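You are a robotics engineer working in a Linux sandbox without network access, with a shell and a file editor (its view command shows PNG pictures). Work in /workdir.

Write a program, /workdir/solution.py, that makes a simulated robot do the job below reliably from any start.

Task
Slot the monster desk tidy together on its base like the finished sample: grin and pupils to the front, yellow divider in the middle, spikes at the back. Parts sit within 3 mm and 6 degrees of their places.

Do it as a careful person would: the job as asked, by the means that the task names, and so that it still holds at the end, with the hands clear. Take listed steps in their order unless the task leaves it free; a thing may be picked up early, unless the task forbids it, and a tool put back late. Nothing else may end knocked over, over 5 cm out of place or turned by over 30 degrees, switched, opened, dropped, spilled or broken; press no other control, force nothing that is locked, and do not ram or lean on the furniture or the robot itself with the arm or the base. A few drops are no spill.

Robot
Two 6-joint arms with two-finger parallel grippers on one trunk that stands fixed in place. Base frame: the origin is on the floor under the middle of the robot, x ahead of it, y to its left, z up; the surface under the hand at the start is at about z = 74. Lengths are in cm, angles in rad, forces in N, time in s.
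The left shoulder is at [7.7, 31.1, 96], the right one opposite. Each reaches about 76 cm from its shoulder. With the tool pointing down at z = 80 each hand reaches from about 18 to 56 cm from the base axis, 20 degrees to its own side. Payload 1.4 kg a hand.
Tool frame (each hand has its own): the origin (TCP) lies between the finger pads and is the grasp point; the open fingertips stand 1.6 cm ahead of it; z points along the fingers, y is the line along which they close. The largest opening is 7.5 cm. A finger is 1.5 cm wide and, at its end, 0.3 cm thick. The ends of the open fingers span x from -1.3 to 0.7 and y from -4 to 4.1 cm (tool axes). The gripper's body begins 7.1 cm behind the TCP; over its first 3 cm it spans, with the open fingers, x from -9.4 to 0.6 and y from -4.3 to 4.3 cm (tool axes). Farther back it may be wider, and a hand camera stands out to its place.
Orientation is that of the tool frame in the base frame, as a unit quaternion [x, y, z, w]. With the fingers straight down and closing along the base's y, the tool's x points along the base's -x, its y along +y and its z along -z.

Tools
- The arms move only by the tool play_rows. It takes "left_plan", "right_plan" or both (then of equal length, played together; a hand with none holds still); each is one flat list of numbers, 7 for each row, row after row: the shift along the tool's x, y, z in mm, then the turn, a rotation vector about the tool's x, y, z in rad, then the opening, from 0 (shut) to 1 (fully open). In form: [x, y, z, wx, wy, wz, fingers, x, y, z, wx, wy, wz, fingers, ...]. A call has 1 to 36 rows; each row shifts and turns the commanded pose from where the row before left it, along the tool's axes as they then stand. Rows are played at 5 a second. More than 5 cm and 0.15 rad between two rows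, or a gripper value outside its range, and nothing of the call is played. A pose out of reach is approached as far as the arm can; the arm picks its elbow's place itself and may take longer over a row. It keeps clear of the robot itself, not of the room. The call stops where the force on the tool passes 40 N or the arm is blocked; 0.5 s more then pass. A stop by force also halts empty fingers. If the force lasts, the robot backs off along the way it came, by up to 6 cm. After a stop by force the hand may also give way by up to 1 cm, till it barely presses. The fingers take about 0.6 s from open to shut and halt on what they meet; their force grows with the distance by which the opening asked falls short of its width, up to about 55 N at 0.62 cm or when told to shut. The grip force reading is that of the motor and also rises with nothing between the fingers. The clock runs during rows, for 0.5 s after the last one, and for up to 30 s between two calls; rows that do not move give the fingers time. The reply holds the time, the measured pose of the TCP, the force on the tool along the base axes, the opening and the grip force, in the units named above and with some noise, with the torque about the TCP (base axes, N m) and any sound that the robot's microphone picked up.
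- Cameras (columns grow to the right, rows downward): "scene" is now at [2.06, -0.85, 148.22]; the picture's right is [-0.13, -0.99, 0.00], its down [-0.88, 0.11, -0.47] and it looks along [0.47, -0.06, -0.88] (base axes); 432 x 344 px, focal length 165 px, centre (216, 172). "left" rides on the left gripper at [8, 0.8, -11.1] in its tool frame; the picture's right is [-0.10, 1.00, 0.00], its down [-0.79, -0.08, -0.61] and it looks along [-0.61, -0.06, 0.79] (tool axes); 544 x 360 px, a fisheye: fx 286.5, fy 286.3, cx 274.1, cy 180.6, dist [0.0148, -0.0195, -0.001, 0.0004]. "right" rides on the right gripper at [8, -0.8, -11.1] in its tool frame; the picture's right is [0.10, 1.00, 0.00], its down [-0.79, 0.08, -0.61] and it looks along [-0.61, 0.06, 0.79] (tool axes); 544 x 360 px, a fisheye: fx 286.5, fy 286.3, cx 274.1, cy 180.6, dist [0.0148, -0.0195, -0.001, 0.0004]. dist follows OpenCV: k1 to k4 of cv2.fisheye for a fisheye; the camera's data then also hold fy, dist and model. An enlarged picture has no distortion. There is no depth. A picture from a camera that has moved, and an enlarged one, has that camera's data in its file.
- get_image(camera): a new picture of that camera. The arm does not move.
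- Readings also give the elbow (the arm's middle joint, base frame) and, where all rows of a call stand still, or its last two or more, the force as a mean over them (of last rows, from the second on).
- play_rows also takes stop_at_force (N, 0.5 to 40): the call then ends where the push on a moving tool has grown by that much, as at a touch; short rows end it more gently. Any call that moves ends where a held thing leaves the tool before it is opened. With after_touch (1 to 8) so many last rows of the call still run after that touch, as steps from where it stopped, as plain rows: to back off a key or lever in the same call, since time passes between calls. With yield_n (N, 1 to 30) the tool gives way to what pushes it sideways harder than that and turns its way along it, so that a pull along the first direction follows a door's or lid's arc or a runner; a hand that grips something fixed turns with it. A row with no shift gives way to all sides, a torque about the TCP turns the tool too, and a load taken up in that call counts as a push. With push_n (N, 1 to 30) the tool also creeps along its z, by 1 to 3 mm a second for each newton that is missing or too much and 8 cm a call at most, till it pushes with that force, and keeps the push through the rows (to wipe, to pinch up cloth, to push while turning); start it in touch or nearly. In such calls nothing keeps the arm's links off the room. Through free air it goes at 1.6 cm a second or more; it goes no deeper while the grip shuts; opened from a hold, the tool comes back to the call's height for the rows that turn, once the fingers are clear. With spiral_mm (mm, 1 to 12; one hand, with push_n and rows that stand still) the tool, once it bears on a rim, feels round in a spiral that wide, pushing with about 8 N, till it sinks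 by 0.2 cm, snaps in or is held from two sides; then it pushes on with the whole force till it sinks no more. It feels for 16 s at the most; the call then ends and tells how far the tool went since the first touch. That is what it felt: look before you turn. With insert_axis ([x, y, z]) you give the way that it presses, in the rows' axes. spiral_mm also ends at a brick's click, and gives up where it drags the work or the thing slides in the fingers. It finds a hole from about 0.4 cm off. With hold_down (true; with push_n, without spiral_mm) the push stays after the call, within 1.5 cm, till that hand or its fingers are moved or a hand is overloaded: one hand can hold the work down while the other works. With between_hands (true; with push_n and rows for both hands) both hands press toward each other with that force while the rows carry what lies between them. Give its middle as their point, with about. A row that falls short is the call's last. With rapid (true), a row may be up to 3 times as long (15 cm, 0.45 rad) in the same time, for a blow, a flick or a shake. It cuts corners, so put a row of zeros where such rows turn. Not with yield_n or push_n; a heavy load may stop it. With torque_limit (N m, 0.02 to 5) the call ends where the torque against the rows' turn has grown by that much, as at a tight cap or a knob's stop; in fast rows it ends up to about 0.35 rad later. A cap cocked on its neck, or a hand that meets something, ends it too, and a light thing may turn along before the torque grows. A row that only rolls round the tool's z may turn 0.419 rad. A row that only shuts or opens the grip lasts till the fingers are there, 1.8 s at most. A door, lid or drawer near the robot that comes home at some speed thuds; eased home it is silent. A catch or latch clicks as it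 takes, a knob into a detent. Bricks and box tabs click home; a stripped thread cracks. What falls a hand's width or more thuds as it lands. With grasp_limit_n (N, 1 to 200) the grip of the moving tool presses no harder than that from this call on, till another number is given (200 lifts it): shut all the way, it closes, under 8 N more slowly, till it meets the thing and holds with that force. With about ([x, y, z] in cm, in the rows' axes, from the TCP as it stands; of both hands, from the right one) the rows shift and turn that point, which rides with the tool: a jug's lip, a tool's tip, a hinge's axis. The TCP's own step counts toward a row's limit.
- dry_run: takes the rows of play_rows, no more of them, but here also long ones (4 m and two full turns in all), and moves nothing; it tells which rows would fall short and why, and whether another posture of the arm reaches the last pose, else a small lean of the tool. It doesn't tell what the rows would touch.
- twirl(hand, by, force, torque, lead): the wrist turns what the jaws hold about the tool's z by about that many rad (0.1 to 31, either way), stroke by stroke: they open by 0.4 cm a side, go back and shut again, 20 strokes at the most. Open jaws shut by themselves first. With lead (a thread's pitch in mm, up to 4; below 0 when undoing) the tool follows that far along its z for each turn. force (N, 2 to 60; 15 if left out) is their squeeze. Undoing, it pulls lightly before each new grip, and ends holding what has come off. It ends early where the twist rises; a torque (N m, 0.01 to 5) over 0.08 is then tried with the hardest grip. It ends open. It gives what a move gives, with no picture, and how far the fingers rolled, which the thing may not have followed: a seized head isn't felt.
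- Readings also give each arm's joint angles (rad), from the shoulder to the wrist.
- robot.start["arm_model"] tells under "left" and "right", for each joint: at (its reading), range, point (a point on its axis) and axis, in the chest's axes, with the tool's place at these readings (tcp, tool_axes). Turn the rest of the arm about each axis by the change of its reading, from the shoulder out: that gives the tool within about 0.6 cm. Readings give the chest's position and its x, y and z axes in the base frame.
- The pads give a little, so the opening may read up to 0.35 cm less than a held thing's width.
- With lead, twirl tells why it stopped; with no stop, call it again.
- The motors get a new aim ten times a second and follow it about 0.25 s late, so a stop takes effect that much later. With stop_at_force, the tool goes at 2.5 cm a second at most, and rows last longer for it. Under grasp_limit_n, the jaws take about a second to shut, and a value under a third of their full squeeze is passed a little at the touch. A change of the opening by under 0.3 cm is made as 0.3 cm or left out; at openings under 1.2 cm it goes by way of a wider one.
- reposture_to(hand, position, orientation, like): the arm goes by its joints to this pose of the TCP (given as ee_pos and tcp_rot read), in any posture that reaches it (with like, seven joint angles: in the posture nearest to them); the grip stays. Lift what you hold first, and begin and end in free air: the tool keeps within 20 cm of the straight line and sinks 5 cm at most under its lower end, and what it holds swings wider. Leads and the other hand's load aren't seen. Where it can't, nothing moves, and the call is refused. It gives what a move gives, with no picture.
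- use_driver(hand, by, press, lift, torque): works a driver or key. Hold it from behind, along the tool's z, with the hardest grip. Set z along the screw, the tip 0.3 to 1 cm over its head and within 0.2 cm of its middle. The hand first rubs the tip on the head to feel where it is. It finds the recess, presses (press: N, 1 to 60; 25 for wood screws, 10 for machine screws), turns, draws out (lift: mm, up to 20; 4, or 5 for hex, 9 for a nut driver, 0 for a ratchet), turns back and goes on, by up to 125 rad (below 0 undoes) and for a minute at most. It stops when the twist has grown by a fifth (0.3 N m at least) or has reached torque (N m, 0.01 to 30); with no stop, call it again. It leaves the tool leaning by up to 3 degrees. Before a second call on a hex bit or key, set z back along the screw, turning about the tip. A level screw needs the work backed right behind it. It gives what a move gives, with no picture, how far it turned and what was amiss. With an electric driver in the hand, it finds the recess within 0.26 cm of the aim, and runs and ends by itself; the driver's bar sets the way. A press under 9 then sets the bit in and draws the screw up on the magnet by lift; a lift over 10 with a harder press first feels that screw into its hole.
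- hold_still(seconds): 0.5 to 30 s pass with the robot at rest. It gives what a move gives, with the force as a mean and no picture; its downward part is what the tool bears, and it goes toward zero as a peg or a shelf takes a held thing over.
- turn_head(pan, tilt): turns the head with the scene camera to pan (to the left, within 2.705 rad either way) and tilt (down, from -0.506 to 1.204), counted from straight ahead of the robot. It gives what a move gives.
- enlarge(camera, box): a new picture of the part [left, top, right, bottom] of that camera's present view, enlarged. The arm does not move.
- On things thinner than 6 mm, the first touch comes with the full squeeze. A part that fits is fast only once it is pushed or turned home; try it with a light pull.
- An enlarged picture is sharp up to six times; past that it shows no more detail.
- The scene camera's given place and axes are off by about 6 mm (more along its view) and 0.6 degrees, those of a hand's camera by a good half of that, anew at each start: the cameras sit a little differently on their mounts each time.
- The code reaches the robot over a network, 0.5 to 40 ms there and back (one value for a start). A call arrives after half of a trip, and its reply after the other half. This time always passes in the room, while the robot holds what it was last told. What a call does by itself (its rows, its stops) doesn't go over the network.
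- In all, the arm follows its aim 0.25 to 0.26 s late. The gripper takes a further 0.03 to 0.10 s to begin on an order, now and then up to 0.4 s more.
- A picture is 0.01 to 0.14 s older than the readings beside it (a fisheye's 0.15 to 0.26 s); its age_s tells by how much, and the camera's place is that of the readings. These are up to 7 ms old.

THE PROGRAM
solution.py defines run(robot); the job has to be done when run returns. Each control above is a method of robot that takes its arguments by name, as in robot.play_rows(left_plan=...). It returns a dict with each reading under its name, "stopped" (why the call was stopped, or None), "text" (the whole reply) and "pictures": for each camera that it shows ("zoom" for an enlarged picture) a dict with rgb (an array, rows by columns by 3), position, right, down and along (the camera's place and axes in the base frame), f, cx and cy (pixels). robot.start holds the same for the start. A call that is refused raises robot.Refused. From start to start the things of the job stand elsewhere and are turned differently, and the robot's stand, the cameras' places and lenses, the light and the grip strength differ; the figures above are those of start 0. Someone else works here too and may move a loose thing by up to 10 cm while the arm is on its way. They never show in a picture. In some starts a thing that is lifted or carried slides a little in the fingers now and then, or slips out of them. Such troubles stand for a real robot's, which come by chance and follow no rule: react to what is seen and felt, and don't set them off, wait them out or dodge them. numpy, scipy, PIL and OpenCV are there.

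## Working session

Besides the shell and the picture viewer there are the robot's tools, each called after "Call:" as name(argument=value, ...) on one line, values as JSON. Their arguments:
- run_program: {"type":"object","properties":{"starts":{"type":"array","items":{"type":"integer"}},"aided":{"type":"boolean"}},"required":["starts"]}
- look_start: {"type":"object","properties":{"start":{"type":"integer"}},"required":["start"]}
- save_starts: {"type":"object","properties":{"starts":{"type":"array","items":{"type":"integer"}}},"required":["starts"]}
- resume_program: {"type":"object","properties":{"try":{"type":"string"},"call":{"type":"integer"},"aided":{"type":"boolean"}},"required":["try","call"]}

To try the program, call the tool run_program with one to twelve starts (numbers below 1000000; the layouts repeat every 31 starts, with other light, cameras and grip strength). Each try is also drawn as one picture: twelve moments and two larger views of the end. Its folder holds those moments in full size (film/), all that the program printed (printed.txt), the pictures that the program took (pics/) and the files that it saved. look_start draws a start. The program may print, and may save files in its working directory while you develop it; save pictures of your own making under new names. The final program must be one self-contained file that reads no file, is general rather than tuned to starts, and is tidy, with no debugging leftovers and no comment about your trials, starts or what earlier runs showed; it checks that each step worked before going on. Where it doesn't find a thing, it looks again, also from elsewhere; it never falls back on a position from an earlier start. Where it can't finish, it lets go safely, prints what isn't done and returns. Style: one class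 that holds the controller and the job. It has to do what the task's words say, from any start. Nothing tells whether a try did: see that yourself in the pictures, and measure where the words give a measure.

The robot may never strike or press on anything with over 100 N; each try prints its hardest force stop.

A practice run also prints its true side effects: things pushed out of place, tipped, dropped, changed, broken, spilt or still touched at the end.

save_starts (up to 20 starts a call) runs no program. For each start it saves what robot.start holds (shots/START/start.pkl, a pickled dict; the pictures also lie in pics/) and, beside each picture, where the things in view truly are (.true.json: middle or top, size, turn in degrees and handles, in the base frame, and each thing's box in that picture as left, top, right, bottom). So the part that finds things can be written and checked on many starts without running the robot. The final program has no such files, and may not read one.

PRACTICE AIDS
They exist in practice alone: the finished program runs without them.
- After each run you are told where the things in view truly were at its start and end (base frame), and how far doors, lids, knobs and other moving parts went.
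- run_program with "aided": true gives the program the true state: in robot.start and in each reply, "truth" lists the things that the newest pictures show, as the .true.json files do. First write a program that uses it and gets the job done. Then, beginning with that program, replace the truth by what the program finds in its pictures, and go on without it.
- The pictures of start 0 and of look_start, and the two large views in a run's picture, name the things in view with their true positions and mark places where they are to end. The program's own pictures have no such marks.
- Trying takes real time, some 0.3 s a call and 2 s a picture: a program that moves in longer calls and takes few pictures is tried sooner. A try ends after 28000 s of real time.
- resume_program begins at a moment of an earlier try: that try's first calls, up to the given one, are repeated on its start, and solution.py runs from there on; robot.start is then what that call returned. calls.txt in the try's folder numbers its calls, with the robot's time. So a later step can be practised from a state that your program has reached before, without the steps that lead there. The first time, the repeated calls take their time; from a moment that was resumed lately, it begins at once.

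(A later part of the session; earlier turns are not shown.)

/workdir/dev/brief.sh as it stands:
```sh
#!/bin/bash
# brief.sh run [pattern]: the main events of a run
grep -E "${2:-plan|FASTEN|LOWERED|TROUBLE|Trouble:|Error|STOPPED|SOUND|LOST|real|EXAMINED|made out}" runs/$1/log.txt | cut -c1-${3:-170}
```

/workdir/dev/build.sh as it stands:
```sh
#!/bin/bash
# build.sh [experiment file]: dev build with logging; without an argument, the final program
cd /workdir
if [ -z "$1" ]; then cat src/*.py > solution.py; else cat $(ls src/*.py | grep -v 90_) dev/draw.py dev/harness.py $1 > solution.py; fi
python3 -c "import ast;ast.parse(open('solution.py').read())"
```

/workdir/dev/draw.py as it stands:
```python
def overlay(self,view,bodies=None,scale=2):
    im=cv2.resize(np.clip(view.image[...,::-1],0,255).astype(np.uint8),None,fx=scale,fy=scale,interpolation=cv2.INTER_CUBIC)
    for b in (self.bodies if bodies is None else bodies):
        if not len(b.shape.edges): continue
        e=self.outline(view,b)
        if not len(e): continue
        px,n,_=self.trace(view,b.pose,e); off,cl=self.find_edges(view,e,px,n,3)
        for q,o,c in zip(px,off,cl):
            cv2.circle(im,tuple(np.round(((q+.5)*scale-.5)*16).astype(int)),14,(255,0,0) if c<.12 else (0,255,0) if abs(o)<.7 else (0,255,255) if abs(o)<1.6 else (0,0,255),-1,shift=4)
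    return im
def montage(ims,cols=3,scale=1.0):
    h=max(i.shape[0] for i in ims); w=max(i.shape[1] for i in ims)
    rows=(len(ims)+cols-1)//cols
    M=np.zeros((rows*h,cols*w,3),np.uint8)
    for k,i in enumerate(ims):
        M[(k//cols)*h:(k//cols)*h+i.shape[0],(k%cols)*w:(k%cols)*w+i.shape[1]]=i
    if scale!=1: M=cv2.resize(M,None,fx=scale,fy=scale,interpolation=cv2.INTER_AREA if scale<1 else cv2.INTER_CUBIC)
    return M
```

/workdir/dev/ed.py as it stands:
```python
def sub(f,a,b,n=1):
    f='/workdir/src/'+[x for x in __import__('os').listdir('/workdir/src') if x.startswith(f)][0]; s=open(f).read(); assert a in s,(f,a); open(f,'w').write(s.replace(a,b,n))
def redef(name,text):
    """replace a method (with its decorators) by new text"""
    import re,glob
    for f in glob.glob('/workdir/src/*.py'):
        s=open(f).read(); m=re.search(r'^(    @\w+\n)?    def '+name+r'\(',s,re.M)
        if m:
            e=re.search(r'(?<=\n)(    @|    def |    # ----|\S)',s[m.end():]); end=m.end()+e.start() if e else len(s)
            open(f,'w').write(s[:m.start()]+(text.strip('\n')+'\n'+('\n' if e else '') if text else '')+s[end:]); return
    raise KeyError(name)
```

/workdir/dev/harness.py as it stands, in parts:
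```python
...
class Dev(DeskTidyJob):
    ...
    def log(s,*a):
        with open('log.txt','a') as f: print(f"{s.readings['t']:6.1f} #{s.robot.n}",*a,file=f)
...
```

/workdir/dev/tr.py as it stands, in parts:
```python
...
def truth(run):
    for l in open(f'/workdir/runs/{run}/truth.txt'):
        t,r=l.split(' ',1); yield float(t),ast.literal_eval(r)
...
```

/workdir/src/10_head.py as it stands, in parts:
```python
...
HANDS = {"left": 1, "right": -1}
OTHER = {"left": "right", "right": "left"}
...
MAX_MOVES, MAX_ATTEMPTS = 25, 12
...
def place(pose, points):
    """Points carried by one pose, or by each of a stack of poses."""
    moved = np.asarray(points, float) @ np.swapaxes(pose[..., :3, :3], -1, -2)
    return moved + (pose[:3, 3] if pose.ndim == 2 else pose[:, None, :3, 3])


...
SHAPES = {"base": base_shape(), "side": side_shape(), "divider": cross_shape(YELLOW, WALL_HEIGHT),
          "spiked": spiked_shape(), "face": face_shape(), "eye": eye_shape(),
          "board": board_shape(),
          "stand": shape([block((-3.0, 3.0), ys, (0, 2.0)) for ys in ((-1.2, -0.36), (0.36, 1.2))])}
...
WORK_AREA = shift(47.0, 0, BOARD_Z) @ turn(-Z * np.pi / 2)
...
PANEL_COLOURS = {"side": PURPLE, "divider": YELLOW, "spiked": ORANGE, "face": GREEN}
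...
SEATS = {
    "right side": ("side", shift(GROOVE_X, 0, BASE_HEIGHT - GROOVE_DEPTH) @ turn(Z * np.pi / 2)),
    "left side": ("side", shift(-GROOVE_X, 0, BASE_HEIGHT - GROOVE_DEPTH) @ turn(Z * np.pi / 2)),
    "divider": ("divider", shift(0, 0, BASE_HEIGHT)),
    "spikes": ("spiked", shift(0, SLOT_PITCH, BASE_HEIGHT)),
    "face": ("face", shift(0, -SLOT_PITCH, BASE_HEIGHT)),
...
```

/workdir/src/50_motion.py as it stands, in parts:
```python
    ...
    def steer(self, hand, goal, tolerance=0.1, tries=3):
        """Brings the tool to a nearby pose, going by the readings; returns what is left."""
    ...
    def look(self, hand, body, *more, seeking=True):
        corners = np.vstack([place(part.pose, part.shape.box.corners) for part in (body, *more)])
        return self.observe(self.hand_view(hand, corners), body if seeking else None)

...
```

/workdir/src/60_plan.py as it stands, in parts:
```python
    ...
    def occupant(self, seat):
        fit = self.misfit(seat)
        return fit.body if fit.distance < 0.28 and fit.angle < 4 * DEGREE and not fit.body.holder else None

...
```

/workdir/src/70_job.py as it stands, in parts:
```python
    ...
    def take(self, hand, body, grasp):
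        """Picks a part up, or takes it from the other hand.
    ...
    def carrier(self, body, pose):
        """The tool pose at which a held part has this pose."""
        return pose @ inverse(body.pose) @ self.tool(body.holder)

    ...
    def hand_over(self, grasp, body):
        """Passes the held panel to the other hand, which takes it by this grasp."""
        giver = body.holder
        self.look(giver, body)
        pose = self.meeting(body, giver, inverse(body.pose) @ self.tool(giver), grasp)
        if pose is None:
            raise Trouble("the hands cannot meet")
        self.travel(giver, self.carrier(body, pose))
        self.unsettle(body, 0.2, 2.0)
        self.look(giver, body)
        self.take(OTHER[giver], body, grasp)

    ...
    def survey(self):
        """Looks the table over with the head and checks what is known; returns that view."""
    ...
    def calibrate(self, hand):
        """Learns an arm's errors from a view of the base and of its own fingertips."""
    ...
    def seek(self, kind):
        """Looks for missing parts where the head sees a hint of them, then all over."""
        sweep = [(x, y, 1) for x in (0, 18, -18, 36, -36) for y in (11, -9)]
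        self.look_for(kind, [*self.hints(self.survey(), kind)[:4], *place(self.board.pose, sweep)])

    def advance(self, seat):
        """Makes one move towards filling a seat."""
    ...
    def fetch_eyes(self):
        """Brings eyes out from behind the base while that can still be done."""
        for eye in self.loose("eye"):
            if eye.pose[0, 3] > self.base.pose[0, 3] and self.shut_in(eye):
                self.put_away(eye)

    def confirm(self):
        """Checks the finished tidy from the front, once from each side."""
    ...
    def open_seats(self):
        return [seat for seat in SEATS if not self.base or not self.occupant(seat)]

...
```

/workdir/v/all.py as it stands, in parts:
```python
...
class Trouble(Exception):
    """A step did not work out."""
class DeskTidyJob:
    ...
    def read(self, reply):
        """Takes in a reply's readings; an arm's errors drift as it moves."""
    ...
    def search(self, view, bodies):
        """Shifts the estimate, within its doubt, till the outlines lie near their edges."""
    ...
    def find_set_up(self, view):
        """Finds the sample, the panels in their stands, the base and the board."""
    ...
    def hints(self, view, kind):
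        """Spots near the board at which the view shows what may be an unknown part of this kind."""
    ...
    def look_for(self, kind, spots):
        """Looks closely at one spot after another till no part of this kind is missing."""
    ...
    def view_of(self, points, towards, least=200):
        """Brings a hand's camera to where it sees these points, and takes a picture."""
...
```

```bash
cd /workdir; cat > v/e.py <<'E'
exec(open('dev/ed.py').read())
sub('70',"""        self.look(giver, body)
        self.take(OTHER[giver], body, grasp)""","""        self.look(giver, body)
        self.steer(giver, self.carrier(body, pose), 0.5, 1)
        self.take(OTHER[giver], body, grasp)""")
E
python3 v/e.py; grep -h "TROUBLE" runs/0[23]*/log.txt runs/040*/log.txt | sed 's/.*TROUBLE//; s/left\|right/X/' | sort | uniq -c | sort -rn; grep -l "not where" runs/*/log.txt
```

```text
     76  no divider can be brought to its place
     43  the X hand was stopped on its way
     21  the divider slipped out of the X hand
     18  no eye can be brought to its place
     11  the spiked sticks
     11  no spiked can be brought to its place
     10  the eye slipped out of the X hand
     10  the base is not to be seen
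      8  the spiked slipped out of the X hand
      6  no side can be brought to its place
      5  the face slipped out of the X hand
      3  what should bear the spiked is out of place
      2  the X hand missed the divider
      2  the X hand has no free way
      2  the X hand cannot reach its goal
      1  what should bear the side is out of place
      1  what should bear the eye is out of place
      1  what should bear the divider is out of place
      1  the spiked does not go in
      1  the side slipped out of the X hand
      1  the side is not where it was
      1  the hands cannot meet
      1  the eye is not where it was
      1  the X hand cannot get at the spiked
runs/030_start10/log.txt
runs/037_start120/log.txt
```

```bash
cd /workdir; cat > dev/t50.py <<'E'
# things that moved on the level without having been taken
import glob,re,ast,sys,numpy as np
for r in sorted(sum((glob.glob(f'/workdir/runs/{p}*') for p in sys.argv[1:]),[])):
    try: L=open(r+'/log.txt').read(); T=open(r+'/truth.txt').readlines()
    except Exception: continue
    ev=[float(l.split()[0]) for l in L.split('\n') if re.search('TAKEN|DROPPED|TROUBLE .*slip',l)]
    last={}
    for l in T:
        t,rest=l.split(' ',1); t=float(t); things=ast.literal_eval(rest)
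        for n in {x['name'] for x in things}:
            cs=[np.array(x['centre']) for x in things if x['name']==n and 'centre' in x]
            for c in cs:
                old=last.setdefault(n,[])
                lim=2 if ('eye' in n or 'side' in n) else 1
                d=[np.linalg.norm(c-o[0]) for o in old]
                if d and min(d)<1.5: old[int(np.argmin(d))]=(c,t); continue
                if len(old)>=lim:
                    k=int(np.argmin(d)); o=old[k]
                    if abs(o[0][2]-c[2])<0.3 and d[k]<12 and c[2]<82 and not any(o[1]-3<e<t+3 for e in ev): print(r[14:],n,o[1],t,o[0],c)
                    old[k]=(c,t)
                else: old.append((c,t))
E
python3 dev/t50.py 02 03 04 | cut -c1-140 | head -40; ls runs | grep -c "^0[234]"
```

```text
023_start33 side panel 170.1 170.1 [45.5 -7.3 79.9] [45.4  2.1 80.2]
023_start33 side panel 170.1 170.1 [45.4  2.1 80.2] [45.5 -7.3 79.9]
023_start33 side panel 170.1 170.1 [45.5 -7.3 79.9] [45.4  2.1 80.2]
023_start33 side panel 170.1 171.3 [45.4  2.1 80.2] [45.5 -7.3 79.9]
023_start33 side panel 171.3 171.3 [45.5 -7.3 79.9] [45.4  2.1 80.1]
023_start33 side panel 171.3 171.3 [45.4  2.1 80.1] [45.5 -7.3 79.9]
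023_start33 side panel 171.3 171.3 [45.5 -7.3 79.9] [45.4  2.1 80.1]
023_start33 side panel 171.3 172.5 [45.4  2.1 80.1] [45.5 -7.3 79.9]
023_start33 side panel 172.5 172.5 [45.5 -7.3 79.9] [45.5  2.1 80. ]
023_start33 side panel 172.5 172.5 [45.5  2.1 80. ] [45.5 -7.3 79.9]
023_start33 side panel 172.5 172.5 [45.5 -7.3 79.9] [45.5  2.1 80. ]
023_start33 side panel 172.5 174.0 [45.5  2.1 80. ] [45.5 -7.3 79.9]
023_start33 side panel 174.0 174.0 [45.5 -7.3 79.9] [45.6  2.1 79.9]
023_start33 side panel 174.0 174.0 [45.6  2.1 79.9] [45.5 -7.3 79.9]
023_start33 side panel 174.0 174.0 [45.5 -7.3 79.9] [45.6  2.1 79.9]
023_start33 side panel 174.0 175.9 [45.6  2.1 79.9] [45.5 -7.3 79.9]
023_start33 side panel 175.9 175.9 [45.5 -7.3 79.9] [45.6  2.  79.9]
023_start33 side panel 175.9 177.1 [45.6  2.  79.9] [45.5 -7.3 79.9]
023_start33 side panel 177.1 177.1 [45.5 -7.3 79.9] [45.6  2.  79.9]
023_start33 side panel 177.1 179.2 [45.6  2.  79.9] [45.5 -7.3 79.9]
023_start33 side panel 179.2 179.2 [45.5 -7.3 79.9] [45.6  2.  79.9]
023_start33 side panel 179.2 179.2 [45.6  2.  79.9] [45.5 -7.3 79.9]
023_start33 side panel 179.2 179.2 [45.5 -7.3 79.9] [45.6  2.  79.9]
023_start33 side panel 179.2 179.2 [45.6  2.  79.9] [45.5 -7.3 79.9]
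023_start33 side panel 179.2 179.2 [45.5 -7.3 79.9] [45.6  2.  79.9]
023_start33 side panel 179.2 188.2 [45.6  2.  79.9] [45.5 -7.3 79.9]
023_start33 side panel 188.2 188.2 [45.5 -7.3 79.9] [45.6  2.  79.9]
023_start33 side panel 188.2 189.6 [45.6  2.  79.9] [45.5 -7.3 79.9]
023_start33 side panel 189.6 189.6 [45.5 -7.3 79.9] [45.6  2.  79.9]
023_start33 side panel 189.6 190.7 [45.6  2.  79.9] [45.5 -7.3 79.9]
023_start33 side panel 190.7 190.7 [45.5 -7.3 79.9] [45.6  2.  79.9]
023_start33 side panel 190.7 195.2 [45.6  2.  79.9] [45.5 -7.3 79.9]
023_start33 side panel 195.2 195.2 [45.5 -7.3 79.9] [45.6  2.  79.9]
023_start33 side panel 195.2 196.2 [45.6  2.  79.9] [45.5 -7.3 79.9]
023_start33 side panel 196.2 196.2 [45.5 -7.3 79.9] [45.6  2.  79.9]
023_start33 side panel 196.2 196.2 [45.6  2.  79.9] [45.5 -7.3 79.9]
023_start33 side panel 196.2 196.2 [45.5 -7.3 79.9] [45.6  2.  79.9]
023_start33 side panel 196.2 198.3 [45.6  2.  79.9] [45.5 -7.3 79.9]
023_start33 side panel 198.3 198.3 [45.5 -7.3 79.9] [45.6  2.  79.9]
023_start33 side panel 198.3 198.3 [45.6  2.  79.9] [45.5 -7.3 79.9]
64Traceback (most recent call last):
  File "/workdir/dev/t50.py", line 19, in <module>
    if abs(o[0][2]-c[2])<0.3 and d[k]<12 and c[2]<82 and not any(o[1]-3<e<t+3 for e in ev): print(r[14:],n,o[1],t,o[0],c)
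                                                                                            ~~~~~^^^^^^^^^^^^^^^^^^^^^^^^
BrokenPipeError: [Errno 32] Broken pipe
```

```bash
cd /workdir; for r in 030_start10 037_start120; do n=$(grep -n "not where" runs/$r/log.txt | head -1 | cut -d: -f1); sed -n "$((n-6)),$((n+6))p" runs/$r/log.txt | grep -v steer | cut -c1-150; done; cat > dev/t50.py <<'E'
# things that left their first place on the level before anything of their kind was approached
import glob,re,ast,sys,numpy as np
for r in sorted(sum((glob.glob(f'/workdir/runs/{p}*') for p in sys.argv[1:]),[])):
    try: L=open(r+'/log.txt').read(); T=open(r+'/truth.txt').readlines()
    except Exception: continue
    first={}; done=set()
    for l in T:
        t,rest=l.split(' ',1); t=float(t); things=[x for x in ast.literal_eval(rest) if 'centre' in x]
        for x in things:
            n=x['name']; c=np.array(x['centre']); F=first.setdefault(n,[])
            if n in done: continue
            if any(np.linalg.norm(c-f)<1.2 for f in F): continue
            if t<20: F.append(c); continue
            near=[f for f in F if np.linalg.norm(c-f)<12]
            if any(abs(c[2]-f[2])<0.15 for f in near) and 'base' not in n: print(r[14:],n,t,c,near)
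            if len(F)<2 or near: done.add(n)
E
python3 dev/t50.py 02 03 04 2>&1 | cut -c1-160 | head -20
```

```text
1294.0 #928 plan side None [52.9 -5.1 81.9] 5.08 right [-0.87  0.   -0.5   2.17  0.    8.55] w 0.6 lean -24 insert cpu 0.6
1300.2 #932     look 450 right cam 0.3mm 0.09d sam:54/0.70 sid:222/0.02 fac:14/0.93 bas:208/0.01 sid*:116/0.09 d[ 0.  0. -0. -0.  0.  0.] LOST
1307.8 #934     look 451 right cam 1.6mm 0.37d sid:153/0.02 fac:52/0.98 bas:204/0.07 sid*:171/0.07 d[ 0.  0. -0. -0.  0.  0.] LOST
1312.4 #936     look 452 right cam 1.5mm 0.48d sid:228/0.03 fac:61/0.79 bas:251/0.06 sid*:169/0.00 d[-0.1 -0.   0.   0.  -0.  -0. ] LOST
1312.4 #936 EXAMINED side [48.6 -5.5 81.3] z [-0.99 -0.11 -0.13] y [-0.02  0.86 -0.51] FORGOTTEN
1312.4 #936 TROUBLE the side is not where it was
1321.2 #945     look 453 None cam 0.1mm 0.01d sam:1087/0.88 sid:158/0.58 spi:157/0.08 fac:279/0.98 bas:435/0.52 eye:75/0.95 eye:75/1.00  
1321.2 #945 ADVANCE right side
1328.5 #947     look 454 right cam 1.6mm 0.20d sid*:233/0.64 fac:71/0.85 bas:249/0.71 d[-1.3  4.2  0.5  3.4  0.4 -0.5] 
1336.6 #949     look 455 right cam 2.2mm 0.44d sid*:135/0.75 fac:14/1.00 bas:261/0.36 d[-0.2  1.1  0.4  0.6  0.1 -0. ] 
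1336.6 #949 EXAMINED side [51.8 -9.1 80. ] z [-0.  0.  1.] y [-0.15 -0.99  0.  ] 
1336.6 #949 SEATS right side:1.0mm/0.3d
 560.5 #354 ADVANCE right eye
 560.5 #354 plan eye None [ 32.5 -13.5  74.9] 0.20 left [ 0.26  0.   -0.97 -0.23  0.    2.17] w 1.6 lean 0 insert cpu 0.1
 577.8 #360     look 157 left cam 2.0mm 0.44d sam:33/1.00 eye*:47/0.12 d[ 0.  0. -0. -0. -0. -0.] LOST
 596.2 #364     look 158 right cam 1.3mm 0.63d div:16/0.94 fac:23/1.00 bas:93/0.75 eye*:63/0.20 d[ 0.  0. -0. -0. -0. -0.] LOST
 596.2 #364 EXAMINED eye [ 32.5 -13.5  76.4] z [ 0.02 -0.    1.  ] y [ 0.58  0.81 -0.01] FORGOTTEN
 596.2 #364 TROUBLE the eye is not where it was
 604.7 #373     look 159 None cam 0.3mm 0.02d sam:1114/0.81 sid:144/0.91 sid:81/1.00 spi:199/0.97 div:147/0.98 fac:295/0.96 bas:241/0.88 eye:75/1.00  
 613.0 #375     look 160 right cam 0.4mm 0.33d spi:13/1.00 div:25/0.84 fac:41/0.98 bas:120/0.99  
 613.0 #375 made out eye 161 (array([27. , -6.1, 74.9]), np.float64(1.0)) cpu 1.0
 616.5 #377     look 162 right cam 0.5mm 0.10d sid:7/1.00 fac:21/1.00 bas:63/0.83 eye*:75/1.00 d[-0.3 -0.   0.4 -0.5  0.6 -0.5] 
 616.5 #377 EXAMINED eye [27.  -6.1 76.5] z [-0.02  0.01  1.  ] y [-1.    0.   -0.02] 
 616.5 #377 ADVANCE right eye
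029_start15 wooden eye 54.7 [ 50.5 -34.1  76.4] [array([ 52. , -42.5,  76.4])]
033_start28 wooden eye 48.1 [ 51.9 -13.1  76.4] [array([ 53.8, -18.2,  76.4]), array([57.8, -8.9, 76.4])]
033_start3 wooden eye 116.8 [ 40.9 -35.4  76.4] [array([ 41.1, -27.7,  76.4])]
033_start33 wooden eye 45.2 [ 55.2 -16.8  76.4] [array([ 49.9, -15.7,  76.4])]
037_start110 wooden eye 47.1 [ 42.2 -41.1  74.8] [array([ 45.4, -36.4,  74.8])]
037_start120 wooden eye 62.0 [26.9 -5.7 76.4] [array([32.6, -4.8, 76.4]), array([ 32.3, -13.2,  76.4])]
037_start95 wooden eye 45.5 [34.2 -4.9 76.4] [array([ 33.6, -13.4,  76.4])]
```

```bash
cd /workdir; cat > v/e.py <<'E'
exec(open('dev/ed.py').read())
redef('work','''
    def take_stock(self):
        """Finds the base and every part, and looks again since things may be moved meanwhile."""
        view = self.survey()
        if not self.base:
            self.find_set_up(self.view_of(place(WORK_AREA, SHAPES["board"].box.corners), [Z], 360))
        if not self.base:
            raise Trouble("the base was not found")
        if not self.calibrated:
            spots = self.hints(view, "eye")[:3]
            for hand in HANDS:
                self.calibrate(hand)
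            self.calibrated = True
            self.look_for("eye", spots)
            self.survey()
        for kind in filter(self.missing, (*PANEL_COLOURS, "eye")):
            self.seek(kind)

    def work(self):
        """Takes stock, fills the open seats in turn and checks the result."""
        self.take_stock()
        for _ in range(MAX_MOVES):
            if not self.open_seats():
                self.confirm()
            if not self.open_seats():
                return
            seat = self.open_seats()[0]
            if SEATS[seat][0] != "eye" and not any(map(self.load, HANDS)):
                self.fetch_eyes()
            self.advance(seat)
            if self.occupant(seat):
                self.setbacks = 0
        raise Trouble("the parts do not stay in their places")
''')
E
python3 v/e.py; dev/build.sh dev/x12.py
```

```text
(no output)
```

Call:
run_program(starts=[127,134,110,97,152,154,146,139], aided=true)

```text
start 127: the program ran to its end; ended at 960 s after 683 calls; force stops 0; side effects: none; picture: runs/041_start127/film.png
truly, at the start (base frame, cm): side panel middle [44.5, 19.5, 79.2], turned -90.0 degrees; side panel middle [44.5, 34.0, 79.2], turned -90.0 degrees; spiked panel middle [57.0, 35.0, 80.9], turned -90.0 degrees; divider panel middle [60.5, 19.5, 78.9], turned -90.0 degrees; face panel middle [46.0, -15.5, 79.5], turned -90.0 degrees; wooden eye middle [34.5, -22.7, 76.4], turned -122.0 degrees; wooden eye middle [41.1, -27.7, 76.4], turned 61.0 degrees; desk tidy base middle [50.5, 2.0, 75.6], turned -90.0 degrees; desk tidy project board middle [49.5, 2.0, 75.4], turned -90.0 degrees; finished desk tidy middle [58.3, -30.5, 81.6], turned -90.0 degrees
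truly, at the end (base frame, cm): side panel middle [50.8, -2.7, 79.9], turned 0.0 degrees; side panel middle [50.9, 7.3, 79.9], turned 180.0 degrees; spiked panel middle [54.9, 2.3, 82.3], turned 90.0 degrees; divider panel middle [50.8, 2.3, 80.3], turned -90.0 degrees; face panel middle [46.9, 2.3, 80.9], turned -90.0 degrees; wooden eye middle [46.9, 5.0, 85.8], turned -91.0 degrees; wooden eye middle [46.9, -0.2, 85.8], turned -90.0 degrees
Setback: the divider slipped out of the left hand.
Setback: the spiked slipped out of the left hand.
Setback: the right hand was stopped on its way.
Setback: the eye slipped out of the right hand.
The desk tidy is complete.

start 134: the program ran to its end; ended at 1037 s after 673 calls; force stops 0; side effects: none; picture: runs/041_start134/film.png
truly, at the start (base frame, cm): side panel middle [44.5, 14.5, 79.2], turned -90.0 degrees; side panel middle [44.5, 29.0, 79.2], turned -90.0 degrees; spiked panel middle [57.0, 30.0, 80.9], turned -90.0 degrees; divider panel middle [60.5, 14.5, 78.9], turned -90.0 degrees; face panel middle [46.0, -20.5, 79.5], turned -90.0 degrees; wooden eye middle [61.2, -9.5, 76.4], turned 130.0 degrees; wooden eye middle [48.6, -43.8, 76.4], turned 110.0 degrees; finished desk tidy middle [58.3, -35.5, 81.6], turned -90.0 degrees; red jumper middle [53.3, -69.9, 76.7], its own corners (two of the hem, then the upper outer ends) [[54.2, -60.6, 74.5], [58.6, -81.1, 74.2], [52.3, -72.0, 74.1], [51.1, -70.7, 74.1]], the middle of its top edge [60.5, -72.3, 74.2], 15% lying open
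truly, at the end (base frame, cm): side panel middle [50.8, 1.8, 79.9], turned 0.0 degrees; side panel middle [50.9, -8.2, 79.9], turned 1.0 degrees; spiked panel middle [54.9, -3.2, 82.3], turned 91.0 degrees; divider panel middle [50.9, -3.3, 80.3], turned 91.0 degrees; face panel middle [46.8, -3.2, 80.9], turned -89.0 degrees; wooden eye middle [46.8, -5.8, 85.8], turned -89.0 degrees; wooden eye middle [46.8, -0.6, 85.8], turned -90.0 degrees
Setback: the eye slipped out of the right hand.
Setback: the divider slipped out of the left hand.
Setback: the spiked slipped out of the left hand.
Setback: the face slipped out of the right hand.
The desk tidy is complete.

start 110: the program ran to its end; ended at 2090 s after 937 calls; force stops 0; side effects: none; picture: runs/041_start110/film.png
truly, at the start (base frame, cm): side panel middle [44.5, 24.5, 79.2], turned -90.0 degrees; side panel middle [44.5, 39.0, 79.2], turned -90.0 degrees; spiked panel middle [57.0, 40.0, 80.9], turned -90.0 degrees; divider panel middle [60.5, 24.5, 78.9], turned -90.0 degrees; face panel middle [46.0, -10.5, 79.5], turned -90.0 degrees; wooden eye middle [57.7, -6.8, 76.4], turned -107.0 degrees; wooden eye middle [45.4, -36.4, 74.8], turned 39.0 degrees; desk tidy base middle [50.5, 7.0, 75.6], turned -90.0 degrees; desk tidy project board middle [49.5, 7.0, 75.4], turned -90.0 degrees; finished desk tidy middle [58.3, -25.5, 81.6], turned -90.0 degrees
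truly, at the end (base frame, cm): side panel middle [50.6, 2.0, 79.9], turned 0.0 degrees; side panel middle [50.5, 12.0, 79.9], turned 180.0 degrees; spiked panel middle [57.0, 40.0, 80.9], turned -90.0 degrees; divider panel middle [66.5, 14.0, 75.1], turned -128.0 degrees; face panel middle [46.0, -10.5, 79.5], turned -90.0 degrees; wooden eye middle [57.7, -6.8, 76.4], turned -107.0 degrees; wooden eye middle [37.3, -40.7, 74.8], turned 18.0 degrees; red jumper middle [53.3, -59.9, 76.7], its own corners (two of the hem, then the upper outer ends) [[54.2, -50.6, 74.5], [58.5, -71.1, 74.2], [52.2, -62.0, 74.1], [51.0, -60.7, 74.1]], the middle of its top edge [60.5, -62.4, 74.2], 15% lying open
Setback: the side slipped out of the left hand.
Setback: the divider slipped out of the left hand.
Setback: no divider can be brought to its place.
Setback: no divider can be brought to its place.
Setback: no divider can be brought to its place.
Setback: no divider can be brought to its place.
Setback: no divider can be brought to its place.
Setback: no divider can be brought to its place.
Setback: no divider can be brought to its place.
Setback: no divider can be brought to its place.
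Setback: no divider can be brought to its place.
Setback: no divider can be brought to its place.
Not done: divider, spikes, face, left eye, right eye.

start 97: the program ran to its end; ended at 1051 s after 721 calls; force stops 0; side effects: none; picture: runs/041_start97/film.png
truly, at the start (base frame, cm): side panel middle [44.5, 29.5, 79.2], turned -90.0 degrees; side panel middle [44.5, 44.0, 79.2], turned -90.0 degrees; spiked panel middle [57.0, 45.0, 80.9], turned -90.0 degrees; divider panel middle [60.5, 29.5, 78.9], turned -90.0 degrees; face panel middle [46.0, -5.5, 79.5], turned -90.0 degrees; wooden eye middle [38.5, -35.7, 75.5], turned 82.0 degrees; wooden eye middle [50.9, -5.1, 76.4], turned -131.0 degrees; red jumper middle [53.3, -54.9, 76.7], its own corners (two of the hem, then the upper outer ends) [[54.2, -45.6, 74.5], [58.6, -66.1, 74.2], [52.2, -57.0, 74.1], [51.1, -55.7, 74.1]], the middle of its top edge [60.5, -57.3, 74.2], 15% lying open; finished desk tidy middle [58.3, -20.5, 81.6], turned -90.0 degrees
truly, at the end (base frame, cm): side panel middle [50.6, 7.0, 79.9], turned -180.0 degrees; side panel middle [50.6, 17.0, 79.9], turned -180.0 degrees; spiked panel middle [54.6, 12.1, 82.3], turned 90.0 degrees; divider panel middle [50.5, 12.1, 80.3], turned 90.0 degrees; face panel middle [46.5, 12.0, 80.9], turned -90.0 degrees; wooden eye middle [46.6, 14.7, 85.8], turned -90.0 degrees; wooden eye middle [50.9, -5.1, 76.4], turned -131.0 degrees; red jumper middle [53.3, -54.9, 76.7], its own corners (two of the hem, then the upper outer ends) [[54.2, -45.6, 74.5], [58.6, -66.1, 74.2], [52.2, -57.0, 74.1], [51.1, -55.7, 74.1]], the middle of its top edge [60.5, -57.3, 74.2], 15% lying open
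Setback: the divider slipped out of the left hand.
Setback: the spiked slipped out of the left hand.
Setback: the face slipped out of the left hand.
Setback: the eye slipped out of the right hand.
Setback: no eye can be brought to its place.
Setback: no eye can be brought to its place.
Setback: no eye can be brought to its place.
Setback: no eye can be brought to its place.
Setback: no eye can be brought to its place.
Setback: no eye can be brought to its place.
Setback: no eye can be brought to its place.
Setback: no eye can be brought to its place.
Not done: right eye.

start 152: the program ran to its end; ended at 1898 s after 865 calls; force stops 0; side effects: none; picture: runs/041_start152/film.png
truly, at the start (base frame, cm): side panel middle [44.5, 19.5, 79.2], turned -90.0 degrees; side panel middle [44.5, 34.0, 79.2], turned -90.0 degrees; spiked panel middle [57.0, 35.0, 80.9], turned -90.0 degrees; divider panel middle [60.5, 19.5, 78.9], turned -90.0 degrees; face panel middle [46.0, -15.5, 79.5], turned -90.0 degrees; wooden eye middle [53.8, -18.2, 76.4], turned -96.0 degrees; wooden eye middle [57.8, -8.9, 76.4], turned 105.0 degrees; finished desk tidy middle [58.3, -30.5, 81.6], turned -90.0 degrees; red jumper middle [53.3, -64.9, 76.7], its own corners (two of the hem, then the upper outer ends) [[54.2, -55.6, 74.5], [58.6, -76.1, 74.2], [52.3, -67.0, 74.1], [51.1, -65.7, 74.1]], the middle of its top edge [60.5, -67.3, 74.2], 15% lying open
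truly, at the end (base frame, cm): side panel middle [50.6, -3.0, 79.9], turned 0.0 degrees; side panel middle [50.5, 7.0, 79.9], turned 180.0 degrees; spiked panel middle [57.0, 35.0, 80.9], turned -90.0 degrees; divider panel middle [56.4, 20.4, 76.3], turned -90.0 degrees; face panel middle [46.0, -15.5, 79.5], turned -90.0 degrees; wooden eye middle [53.8, -18.2, 76.4], turned -96.0 degrees; wooden eye middle [57.4, -12.0, 75.7], turned 128.0 degrees
Setback: the divider slipped out of the left hand.
Setback: no divider can be brought to its place.
Setback: no divider can be brought to its place.
Setback: no divider can be brought to its place.
Setback: no divider can be brought to its place.
Setback: no divider can be brought to its place.
Setback: no divider can be brought to its place.
Setback: no divider can be brought to its place.
Setback: the eye slipped out of the right hand.
Setback: no divider can be brought to its place.
Setback: the right hand missed the eye.
Setback: the right hand has no free way.
Not done: divider, spikes, face, left eye, right eye.

start 154: the program ran to its end; ended at 1941 s after 1161 calls; force stops 0; side effects: none; picture: runs/041_start154/film.png
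truly, at the start (base frame, cm): side panel middle [39.5, 24.5, 79.2], turned -90.0 degrees; side panel middle [39.5, 39.0, 79.2], turned -90.0 degrees; spiked panel middle [52.0, 40.0, 80.9], turned -90.0 degrees; divider panel middle [55.5, 24.5, 78.9], turned -90.0 degrees; face panel middle [41.0, -10.5, 79.5], turned -90.0 degrees; wooden eye middle [51.1, -11.0, 76.4], turned -137.0 degrees; wooden eye middle [33.2, -26.3, 76.4], turned 140.0 degrees; desk tidy base middle [45.5, 7.0, 75.6], turned -90.0 degrees; desk tidy project board middle [44.5, 7.0, 75.4], turned -90.0 degrees; finished desk tidy middle [53.3, -25.5, 81.6], turned -90.0 degrees
truly, at the end (base frame, cm): side panel middle [46.4, 12.1, 79.9], turned -2.0 degrees; side panel middle [46.0, 2.1, 79.9], turned -2.0 degrees; spiked panel middle [50.2, 6.9, 82.3], turned 88.0 degrees; divider panel middle [46.2, 7.1, 80.3], turned 88.0 degrees; face panel middle [42.1, 7.3, 80.9], turned -92.0 degrees; wooden eye middle [42.1, 4.7, 85.8], turned -92.0 degrees; wooden eye middle [42.3, 9.9, 85.8], turned -92.0 degrees; red jumper middle [48.3, -59.9, 76.7], its own corners (two of the hem, then the upper outer ends) [[49.2, -50.6, 74.5], [53.5, -71.1, 74.2], [47.2, -62.0, 74.1], [46.0, -60.7, 74.1]], the middle of its top edge [55.5, -62.4, 74.2], 15% lying open
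Setback: the side slipped out of the left hand.
Setback: the left hand was stopped on its way.
Setback: what should bear the divider is out of place.
Setback: the left hand was stopped on its way.
Setback: what should bear the spiked is out of place.
Setback: what should bear the spiked is out of place.
Setback: what should bear the side is out of place.
Setback: no divider can be brought to its place.
Setback: the eye slipped out of the right hand.
The desk tidy is complete.

start 146: the program ran to its end; ended at 324 s after 290 calls; force stops 0; side effects: none; picture: runs/041_start146/film.png
truly, at the start (base frame, cm): side panel middle [49.5, 14.5, 79.2], turned -90.0 degrees; side panel middle [49.5, 29.0, 79.2], turned -90.0 degrees; spiked panel middle [62.0, 30.0, 80.9], turned -90.0 degrees; divider panel middle [65.5, 14.5, 78.9], turned -90.0 degrees; face panel middle [51.0, -20.5, 79.5], turned -90.0 degrees; wooden eye middle [38.8, -1.0, 76.4], turned 139.0 degrees; wooden eye middle [45.7, -13.9, 76.4], turned 171.0 degrees; finished desk tidy middle [63.3, -35.5, 81.6], turned -90.0 degrees; red jumper middle [58.3, -69.9, 76.7], its own corners (two of the hem, then the upper outer ends) [[59.2, -60.6, 74.5], [63.5, -81.1, 74.2], [57.2, -72.0, 74.1], [56.0, -70.7, 74.1]], the middle of its top edge [65.5, -72.4, 74.2], 15% lying open
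truly, at the end (base frame, cm): side panel middle [53.0, -7.7, 79.9], turned 177.0 degrees; side panel middle [53.6, 2.2, 79.9], turned -3.0 degrees; spiked panel middle [62.0, 30.0, 80.9], turned -90.0 degrees; divider panel middle [65.3, 14.7, 78.9], turned -90.0 degrees; face panel middle [51.0, -20.5, 79.5], turned -90.0 degrees; wooden eye middle [38.8, -1.0, 76.4], turned 139.0 degrees; wooden eye middle [45.7, -13.9, 76.4], turned 171.0 degrees
Setback: the divider slipped out of the left hand.
Setback: no divider can be brought to its place.
Setback: no divider can be brought to its place.
Setback: no divider can be brought to its place.
Setback: no divider can be brought to its place.
Setback: no divider can be brought to its place.
Setback: no divider can be brought to its place.
Setback: no divider can be brought to its place.
Setback: no divider can be brought to its place.
Setback: no divider can be brought to its place.
Setback: no divider can be brought to its place.
Setback: no divider can be brought to its place.
Not done: divider, spikes, face, left eye, right eye.

start 139: the program ran to its end; ended at 1242 s after 813 calls; force stops 0; side effects: none; picture: runs/041_start139/film.png
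truly, at the start (base frame, cm): side panel middle [49.5, 9.5, 79.2], turned -90.0 degrees; side panel middle [49.5, 24.0, 79.2], turned -90.0 degrees; spiked panel middle [62.0, 25.0, 80.9], turned -90.0 degrees; divider panel middle [65.5, 9.5, 78.9], turned -90.0 degrees; face panel middle [51.0, -25.5, 79.5], turned -90.0 degrees; wooden eye middle [52.5, -50.7, 75.5], turned -4.0 degrees; wooden eye middle [52.0, -42.5, 76.4], turned 149.0 degrees; desk tidy base middle [55.5, -8.0, 75.6], turned -90.0 degrees; desk tidy project board middle [54.5, -8.0, 75.4], turned -90.0 degrees; finished desk tidy middle [63.3, -40.5, 81.6], turned -90.0 degrees
truly, at the end (base frame, cm): side panel middle [53.4, -12.9, 79.9], turned 179.0 degrees; side panel middle [53.6, -2.9, 79.9], turned -1.0 degrees; spiked panel middle [57.5, -8.0, 82.3], turned -91.0 degrees; divider panel middle [53.5, -7.9, 80.3], turned 89.0 degrees; face panel middle [49.5, -7.8, 80.9], turned -91.0 degrees; wooden eye middle [49.5, -10.4, 85.8], turned -90.0 degrees; wooden eye middle [49.6, -5.2, 85.8], turned -91.0 degrees
Setback: the divider slipped out of the left hand.
Setback: the spiked slipped out of the left hand.
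Setback: the hands cannot meet.
Setback: the right hand has no free way.
Setback: the right hand has no free way.
Setback: the right hand has no free way.
Setback: the right hand has no free way.
Setback: the face slipped out of the right hand.
Setback: the eye slipped out of the right hand.
The desk tidy is complete.
```

```bash
cd /workdir; P="plan [dsfe]|TAKEN|TROUBLE|EXAM|STOPPED|SOUND|PUT|DROP|made out"; dev/brief.sh 041_start146 "$P" 150 | sed -n '1,200p' | grep -A12 "plan divider" | head -18; echo; dev/brief.sh 041_start97 "plan eye|TROUBLE|EXAMINED eye|PUT|DROP" 150 | head -24
```

```text
 219.3 #161 plan divider None [65.8 15.  74.9] 14.52 left [-0.    0.77 -0.64  5.97 -1.41  2.93] w 1.3 lean 0 hand_over cpu 3.4
 251.3 #181 TAKEN left 1.18 34.5 rise 3.55
 253.7 #184 DROPPED divider 5
 256.8 #186 TROUBLE the divider slipped out of the left hand
 271.9 #205 made out divider 77 (array([65.9, 15.2, 75. ]), np.float64(0.98)) cpu 6.2
 284.7 #209 EXAMINED divider [65.5 15.2 79. ] z [-0.09 -0.    1.  ] y [-1.   -0.01 -0.09] 
 284.7 #209 plan divider None [65.9 15.2 75. ] inf cpu 1.2
 284.7 #209 TROUBLE no divider can be brought to its place
 292.1 #218 plan divider None [65.9 15.2 75. ] inf cpu 1.2
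 292.1 #218 TROUBLE no divider can be brought to its place
 295.5 #226 plan divider None [65.9 15.2 75. ] inf cpu 1.2
 295.5 #226 TROUBLE no divider can be brought to its place
 298.9 #234 plan divider None [65.9 15.2 75. ] inf cpu 1.2
 298.9 #234 TROUBLE no divider can be brought to its place
 302.2 #242 plan divider None [65.9 15.2 75. ] inf cpu 1.3
 302.2 #242 TROUBLE no divider can be brought to its place
 305.7 #250 plan divider None [65.9 15.2 75. ] inf cpu 1.3
 305.7 #250 TROUBLE no divider can be brought to its place

  50.7 #20 EXAMINED eye [ 38.8 -35.3  75.5] z [ 0.11  0.53 -0.84] y [ 0.99 -0.14  0.04] 
  87.0 #47 EXAMINED eye [51.2 -4.4 76.7] z [0.61 0.7  0.36] y [ 0.75 -0.66  0.03] 
 227.3 #146 DROPPED divider 3.3
 230.3 #148 TROUBLE the divider slipped out of the left hand
 441.4 #293 DROPPED spiked 8
 444.4 #295 TROUBLE the spiked slipped out of the left hand
 622.3 #426 DROPPED face 5
 625.2 #428 TROUBLE the face slipped out of the left hand
 743.2 #525 plan eye None [ 38.6 -36.1  76.8] 11.60 right [-0.26  0.    0.97  0.23  0.    0.43] w 1.6 lean 0 set_down cpu 13.2
 743.2 #525 plan eye None [50.3 -5.5 75.9] inf cpu 4.6
 785.2 #535 DROPPED eye 3
 788.5 #537 TROUBLE the eye slipped out of the right hand
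 808.7 #558 EXAMINED eye [ 40.  -35.6  74.9] z [-0.87  0.49  0.02] y [ 0.   -0.04  1.  ] 
 808.7 #558 plan eye None [50.3 -5.5 75.9] inf cpu 4.9
 808.7 #558 plan eye None [ 41.3 -36.4  74.9] 8.09 right [-0.   -0.71 -0.71  0.    0.95  2.25] w 3.4 lean 0 set_down cpu 4.6
 862.8 #586 EXAMINED eye [ 37.7 -18.6  76.4] z [-0.01  0.04  1.  ] y [-0.5   0.87 -0.04] 
 862.8 #586 plan eye None [50.3 -5.5 75.9] inf cpu 5.2
 862.8 #586 plan eye None [ 37.7 -18.6  74.9] 3.37 right [ 0.13  0.   -0.99 -0.12  0.    2.19] w 1.6 lean 0 set_down cpu 4.8
 911.8 #615 EXAMINED eye [37.9 -4.4 76.4] z [-0.02 -0.03  1.  ] y [0.52 0.86 0.03] 
 911.8 #615 plan eye None [50.3 -5.5 75.9] inf cpu 5.3
 911.8 #615 plan eye None [37.9 -4.4 74.9] 0.75 left [ 0.5   0.   -0.87 -0.45  0.    2.08] w 1.6 lean 0 insert cpu 0.0
 984.4 #663 plan eye None [50.3 -5.5 75.9] inf cpu 5.3
 984.4 #663 TROUBLE no eye can be brought to its place
1004.4 #673 plan eye None [50.3 -5.5 75.9] inf cpu 5.3
```

```bash
cd /workdir; P="plan [dsf]|TAKEN|TROUBLE|EXAMINED [sdf]|STOPPED|SOUND|PUT|DROP|LOWERED|FASTEN"; dev/brief.sh 041_start154 "$P" 140 | head -60; ls runs/041_start97/ff*; grep -n "FLAT" runs/041_start97/log.txt | head -3 | cut -c1-200
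```

```text
  79.7 #34 plan side None [39.5 25.7 74.9] 0.02 left [-0.17  0.   -0.98  2.03  0.    7.6 ] w 0.6 lean 0 insert cpu 0.1
  79.7 #34 plan side None [39.5 40.3 74.9] 0.02 left [-0.17  0.   -0.98  2.03  0.    7.6 ] w 0.6 lean 0 insert cpu 0.1
 103.6 #48 DROPPED side 2.6
 106.6 #50 TROUBLE the side slipped out of the left hand
 136.9 #73 EXAMINED side [39.4 25.9 79.3] z [-0.01 -0.    1.  ] y [1.   0.   0.01] 
 136.9 #73 plan side None [39.4 40.3 74.9] 0.39 left [ 0.17  0.   -0.98 -2.03  0.    7.6 ] w 0.6 lean 0 insert cpu 0.0
 136.9 #73 plan side None [39.4 26.  75. ] 0.60 left [ 0.17  0.   -0.98 -2.03  0.    7.6 ] w 0.6 lean 0 insert cpu 0.1
 151.0 #83 TAKEN left 0.52 45.8 rise 3.13
 182.1 #111 LOWERED 0.6mm F [0.7, 0.0, 2.1] now [-0.6 -0.8  1.5 -0.4  0.1 -0.3]
 186.7 #116 FASTEN side [-0.5 -0.5  0.6  0.1  0.3 -0. ]
 186.7 #116 plan side None [39.4 26.  75. ] 0.00 left [ 0.   0.  -1.   2.   0.   7.6] w 0.6 lean 0 insert cpu 0.0
 210.3 #128 TAKEN left 0.52 46.2 rise 3.69
 238.2 #156 LOWERED 0.9mm F [0.9, 0.2, 0.8] now [ 0.3  0.3  2.4 -0.3  0.2  0.1]
 242.8 #161 FASTEN side [-0.  -0.2  0.9  0.1  0.2  0.2]
 242.8 #161 plan divider None [55.5 25.8 75. ] 0.02 left [-0.17  0.   -0.98  0.03  0.    6.9 ] w 0.6 lean 0 insert cpu 0.1
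 269.0 #174 DROPPED divider 3.3
 271.8 #176 TROUBLE the left hand was stopped on its way
 287.0 #186 plan divider left [17.8 37.7 93.4] 0.54 left [-0.17  0.   -0.98  0.03  0.    6.9 ] w 0.6 lean 0 insert cpu 0.0
 334.9 #228 LOWERED 35.8mm F [0.9, -0.3, 3.1] now [ 4.3 -0.4 37.3 -0.8 -2.9  0.4]
 336.4 #233 TROUBLE what should bear the divider is out of place
 374.5 #249 EXAMINED side [45.5  3.9 79.9] z [-0.    0.16  0.99] y [-0.    0.99 -0.16] 
 374.5 #249 FASTEN side [ 0.5 -0.6 -0.1 -9.2 -0.1 -0. ]
 386.8 #253 EXAMINED side [45.5  3.9 79.9] z [-0.    0.16  0.99] y [-0.    0.99 -0.16] 
 386.8 #253 plan side None [45.5  3.2 75.6] 0.34 right [ 0.5   0.   -0.87 -2.1   0.    7.57] w 0.6 lean 0 insert cpu 0.0
 402.2 #265 TAKEN right 0.52 47.4 rise 3.52
 426.2 #291 LOWERED 3.4mm F [-0.1, 0.2, -0.6] now [-0.  -0.2  2.3  0.1 -0.4  0.1]
 444.6 #317 LOWERED -0.1mm F [-1.1, -1.2, -0.2] now [ 1.3  0.4  3.7 -0.2 -0.1  0.1]
 449.1 #322 FASTEN side [ 0.6  0.5  0.2  0.1 -0.1  0. ]
 464.4 #327 EXAMINED side [45.5 13.9 79.9] z [0.   0.17 0.99] y [-0.    0.99 -0.17] 
 464.4 #327 FASTEN side [-0.  -0.2  0.2 -9.7  0.  -0.2]
 477.9 #331 EXAMINED side [45.5 13.9 79.9] z [0.   0.16 0.99] y [-0.    0.99 -0.16] 
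 477.9 #331 plan side None [45.5 13.2 75.6] 0.41 right [ 0.77  0.   -0.64 -2.15  0.    7.53] w 0.6 lean 0 insert cpu 0.0
 497.4 #345 TAKEN right 0.52 39.0 rise 3.86
 523.2 #377 LOWERED -0.1mm F [-1.6, -0.1, 2.5] now [ 1.9  0.5  0.7  0.  -0.3 -0.1]
 527.8 #382 FASTEN side [ 0.8  0.7  0.   0.   0.  -0.1]
 527.8 #382 plan divider left [39.9 28.6 85.7] 3.98 left [-0.34  0.   -0.94  0.07  0.    7.32] w 0.6 lean 10 insert cpu 0.1
 580.2 #430 LOWERED 0.0mm F [-0.5, -0.3, 1.4] now [-0.1 -0.3  1.1 -0.2  0.2  0.1]
 584.8 #435 FASTEN divider [ 0.2 -0.7  0.2 -0.4 -0.1  0. ]
 584.8 #435 plan spiked None [52.1 41.4 74.9] 0.14 left [-0.5   0.   -0.87  0.1   0.    8.87] w 0.6 lean 0 insert cpu 0.1
 616.5 #448 DROPPED spiked 2.6
 619.5 #450 TROUBLE the left hand was stopped on its way
 625.7 #459 plan spiked left [14.5 38.4 92.6] 0.50 left [-0.5   0.   -0.87  0.1   0.    8.87] w 0.6 lean 0 insert cpu 0.0
 660.6 #477 LOWERED 24.2mm F [-2.3, -0.6, 2.1] now [-14.1   1.6  25.2  -0.2   2.6  -1.4]
 662.1 #482 TROUBLE what should bear the spiked is out of place
 700.0 #497 EXAMINED side [45.4  3.3 80.6] z [ 0. -0.  1.] y [0. 1. 0.] 
 718.4 #502 EXAMINED side [45.6  3.2 80.4] z [ 0.01 -0.    1.  ] y [0. 1. 0.] 
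 718.4 #502 FASTEN side [0.6 0.1 5.  0.2 0.2 1. ]
 734.5 #506 EXAMINED side [45.6  3.2 79.9] z [0.01 0.   1.  ] y [ 0.01  1.   -0.  ] 
 734.5 #506 FASTEN side [ 0.5 -0.  -0.6 -0.   0.3  0.9]
 749.0 #510 EXAMINED side [45.7 13.3 79.9] z [ 0.01 -0.01  1.  ] y [0.01 1.   0.01] 
 749.0 #510 FASTEN side [0.  0.8 0.1 0.5 0.5 0.6]
 749.0 #510 plan spiked left [ 8.8 38.  93.4] 4.47 left [-0.87  0.   -0.5   0.17  0.    9.24] w 0.6 lean 10 insert cpu 0.9
 822.2 #554 LOWERED 13.8mm F [0.7, 1.8, 2.2] now [-7.1  0.1 16.   0.1  2.3 -0.1]
 839.0 #564 LOWERED 15.2mm F [-0.4, 0.9, 0.7] now [-5.1 -1.6 17.3 -0.7  1.2 -0. ]
 840.6 #569 TROUBLE what should bear the spiked is out of place
 875.4 #584 EXAMINED divider [45.7  6.4 81.6] z [-0.02 -0.29  0.96] y [-1.    0.01 -0.02] 
 888.3 #588 EXAMINED side [45.6 12.6 79.9] z [-0.   -0.15  0.99] y [0.   0.99 0.15] 
 901.8 #592 EXAMINED side [45.7  2.4 79.8] z [ 0.   -0.21  0.98] y [0.   0.98 0.21] 
 901.8 #592 FASTEN side [ 0.6  0.9 -0.  12.   0.1 -0. ]
 918.4 #596 EXAMINED side [45.7  2.4 79.8] z [ 0.   -0.21  0.98] y [0.   0.98 0.21] 
runs/041_start97/ff20.pkl
runs/041_start97/ff47.pkl
runs/041_start97/ff558.pkl
runs/041_start97/ff586.pkl
runs/041_start97/ff615.pkl
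7:  50.7 #20 FLAT 7 0.71->0.96 turned 76 tilt 147 yaw -96 [ 38.8 -35.3  75.5] true [([38.5, -35.7, 75.5], 148, 82.0)]
20:  87.0 #47 FLAT 19 0.85->0.84 turned 1 tilt 69 yaw 44 [51.2 -4.4 76.7] true [([50.9, -5.1, 76.4], 0, -131.0)]
401: 808.7 #558 FLAT 198 1.00->1.00 turned 0 tilt 89 yaw -119 [ 40.  -35.6  74.9] true [([40.1, -35.9, 74.8], 90, 60.0)]
```

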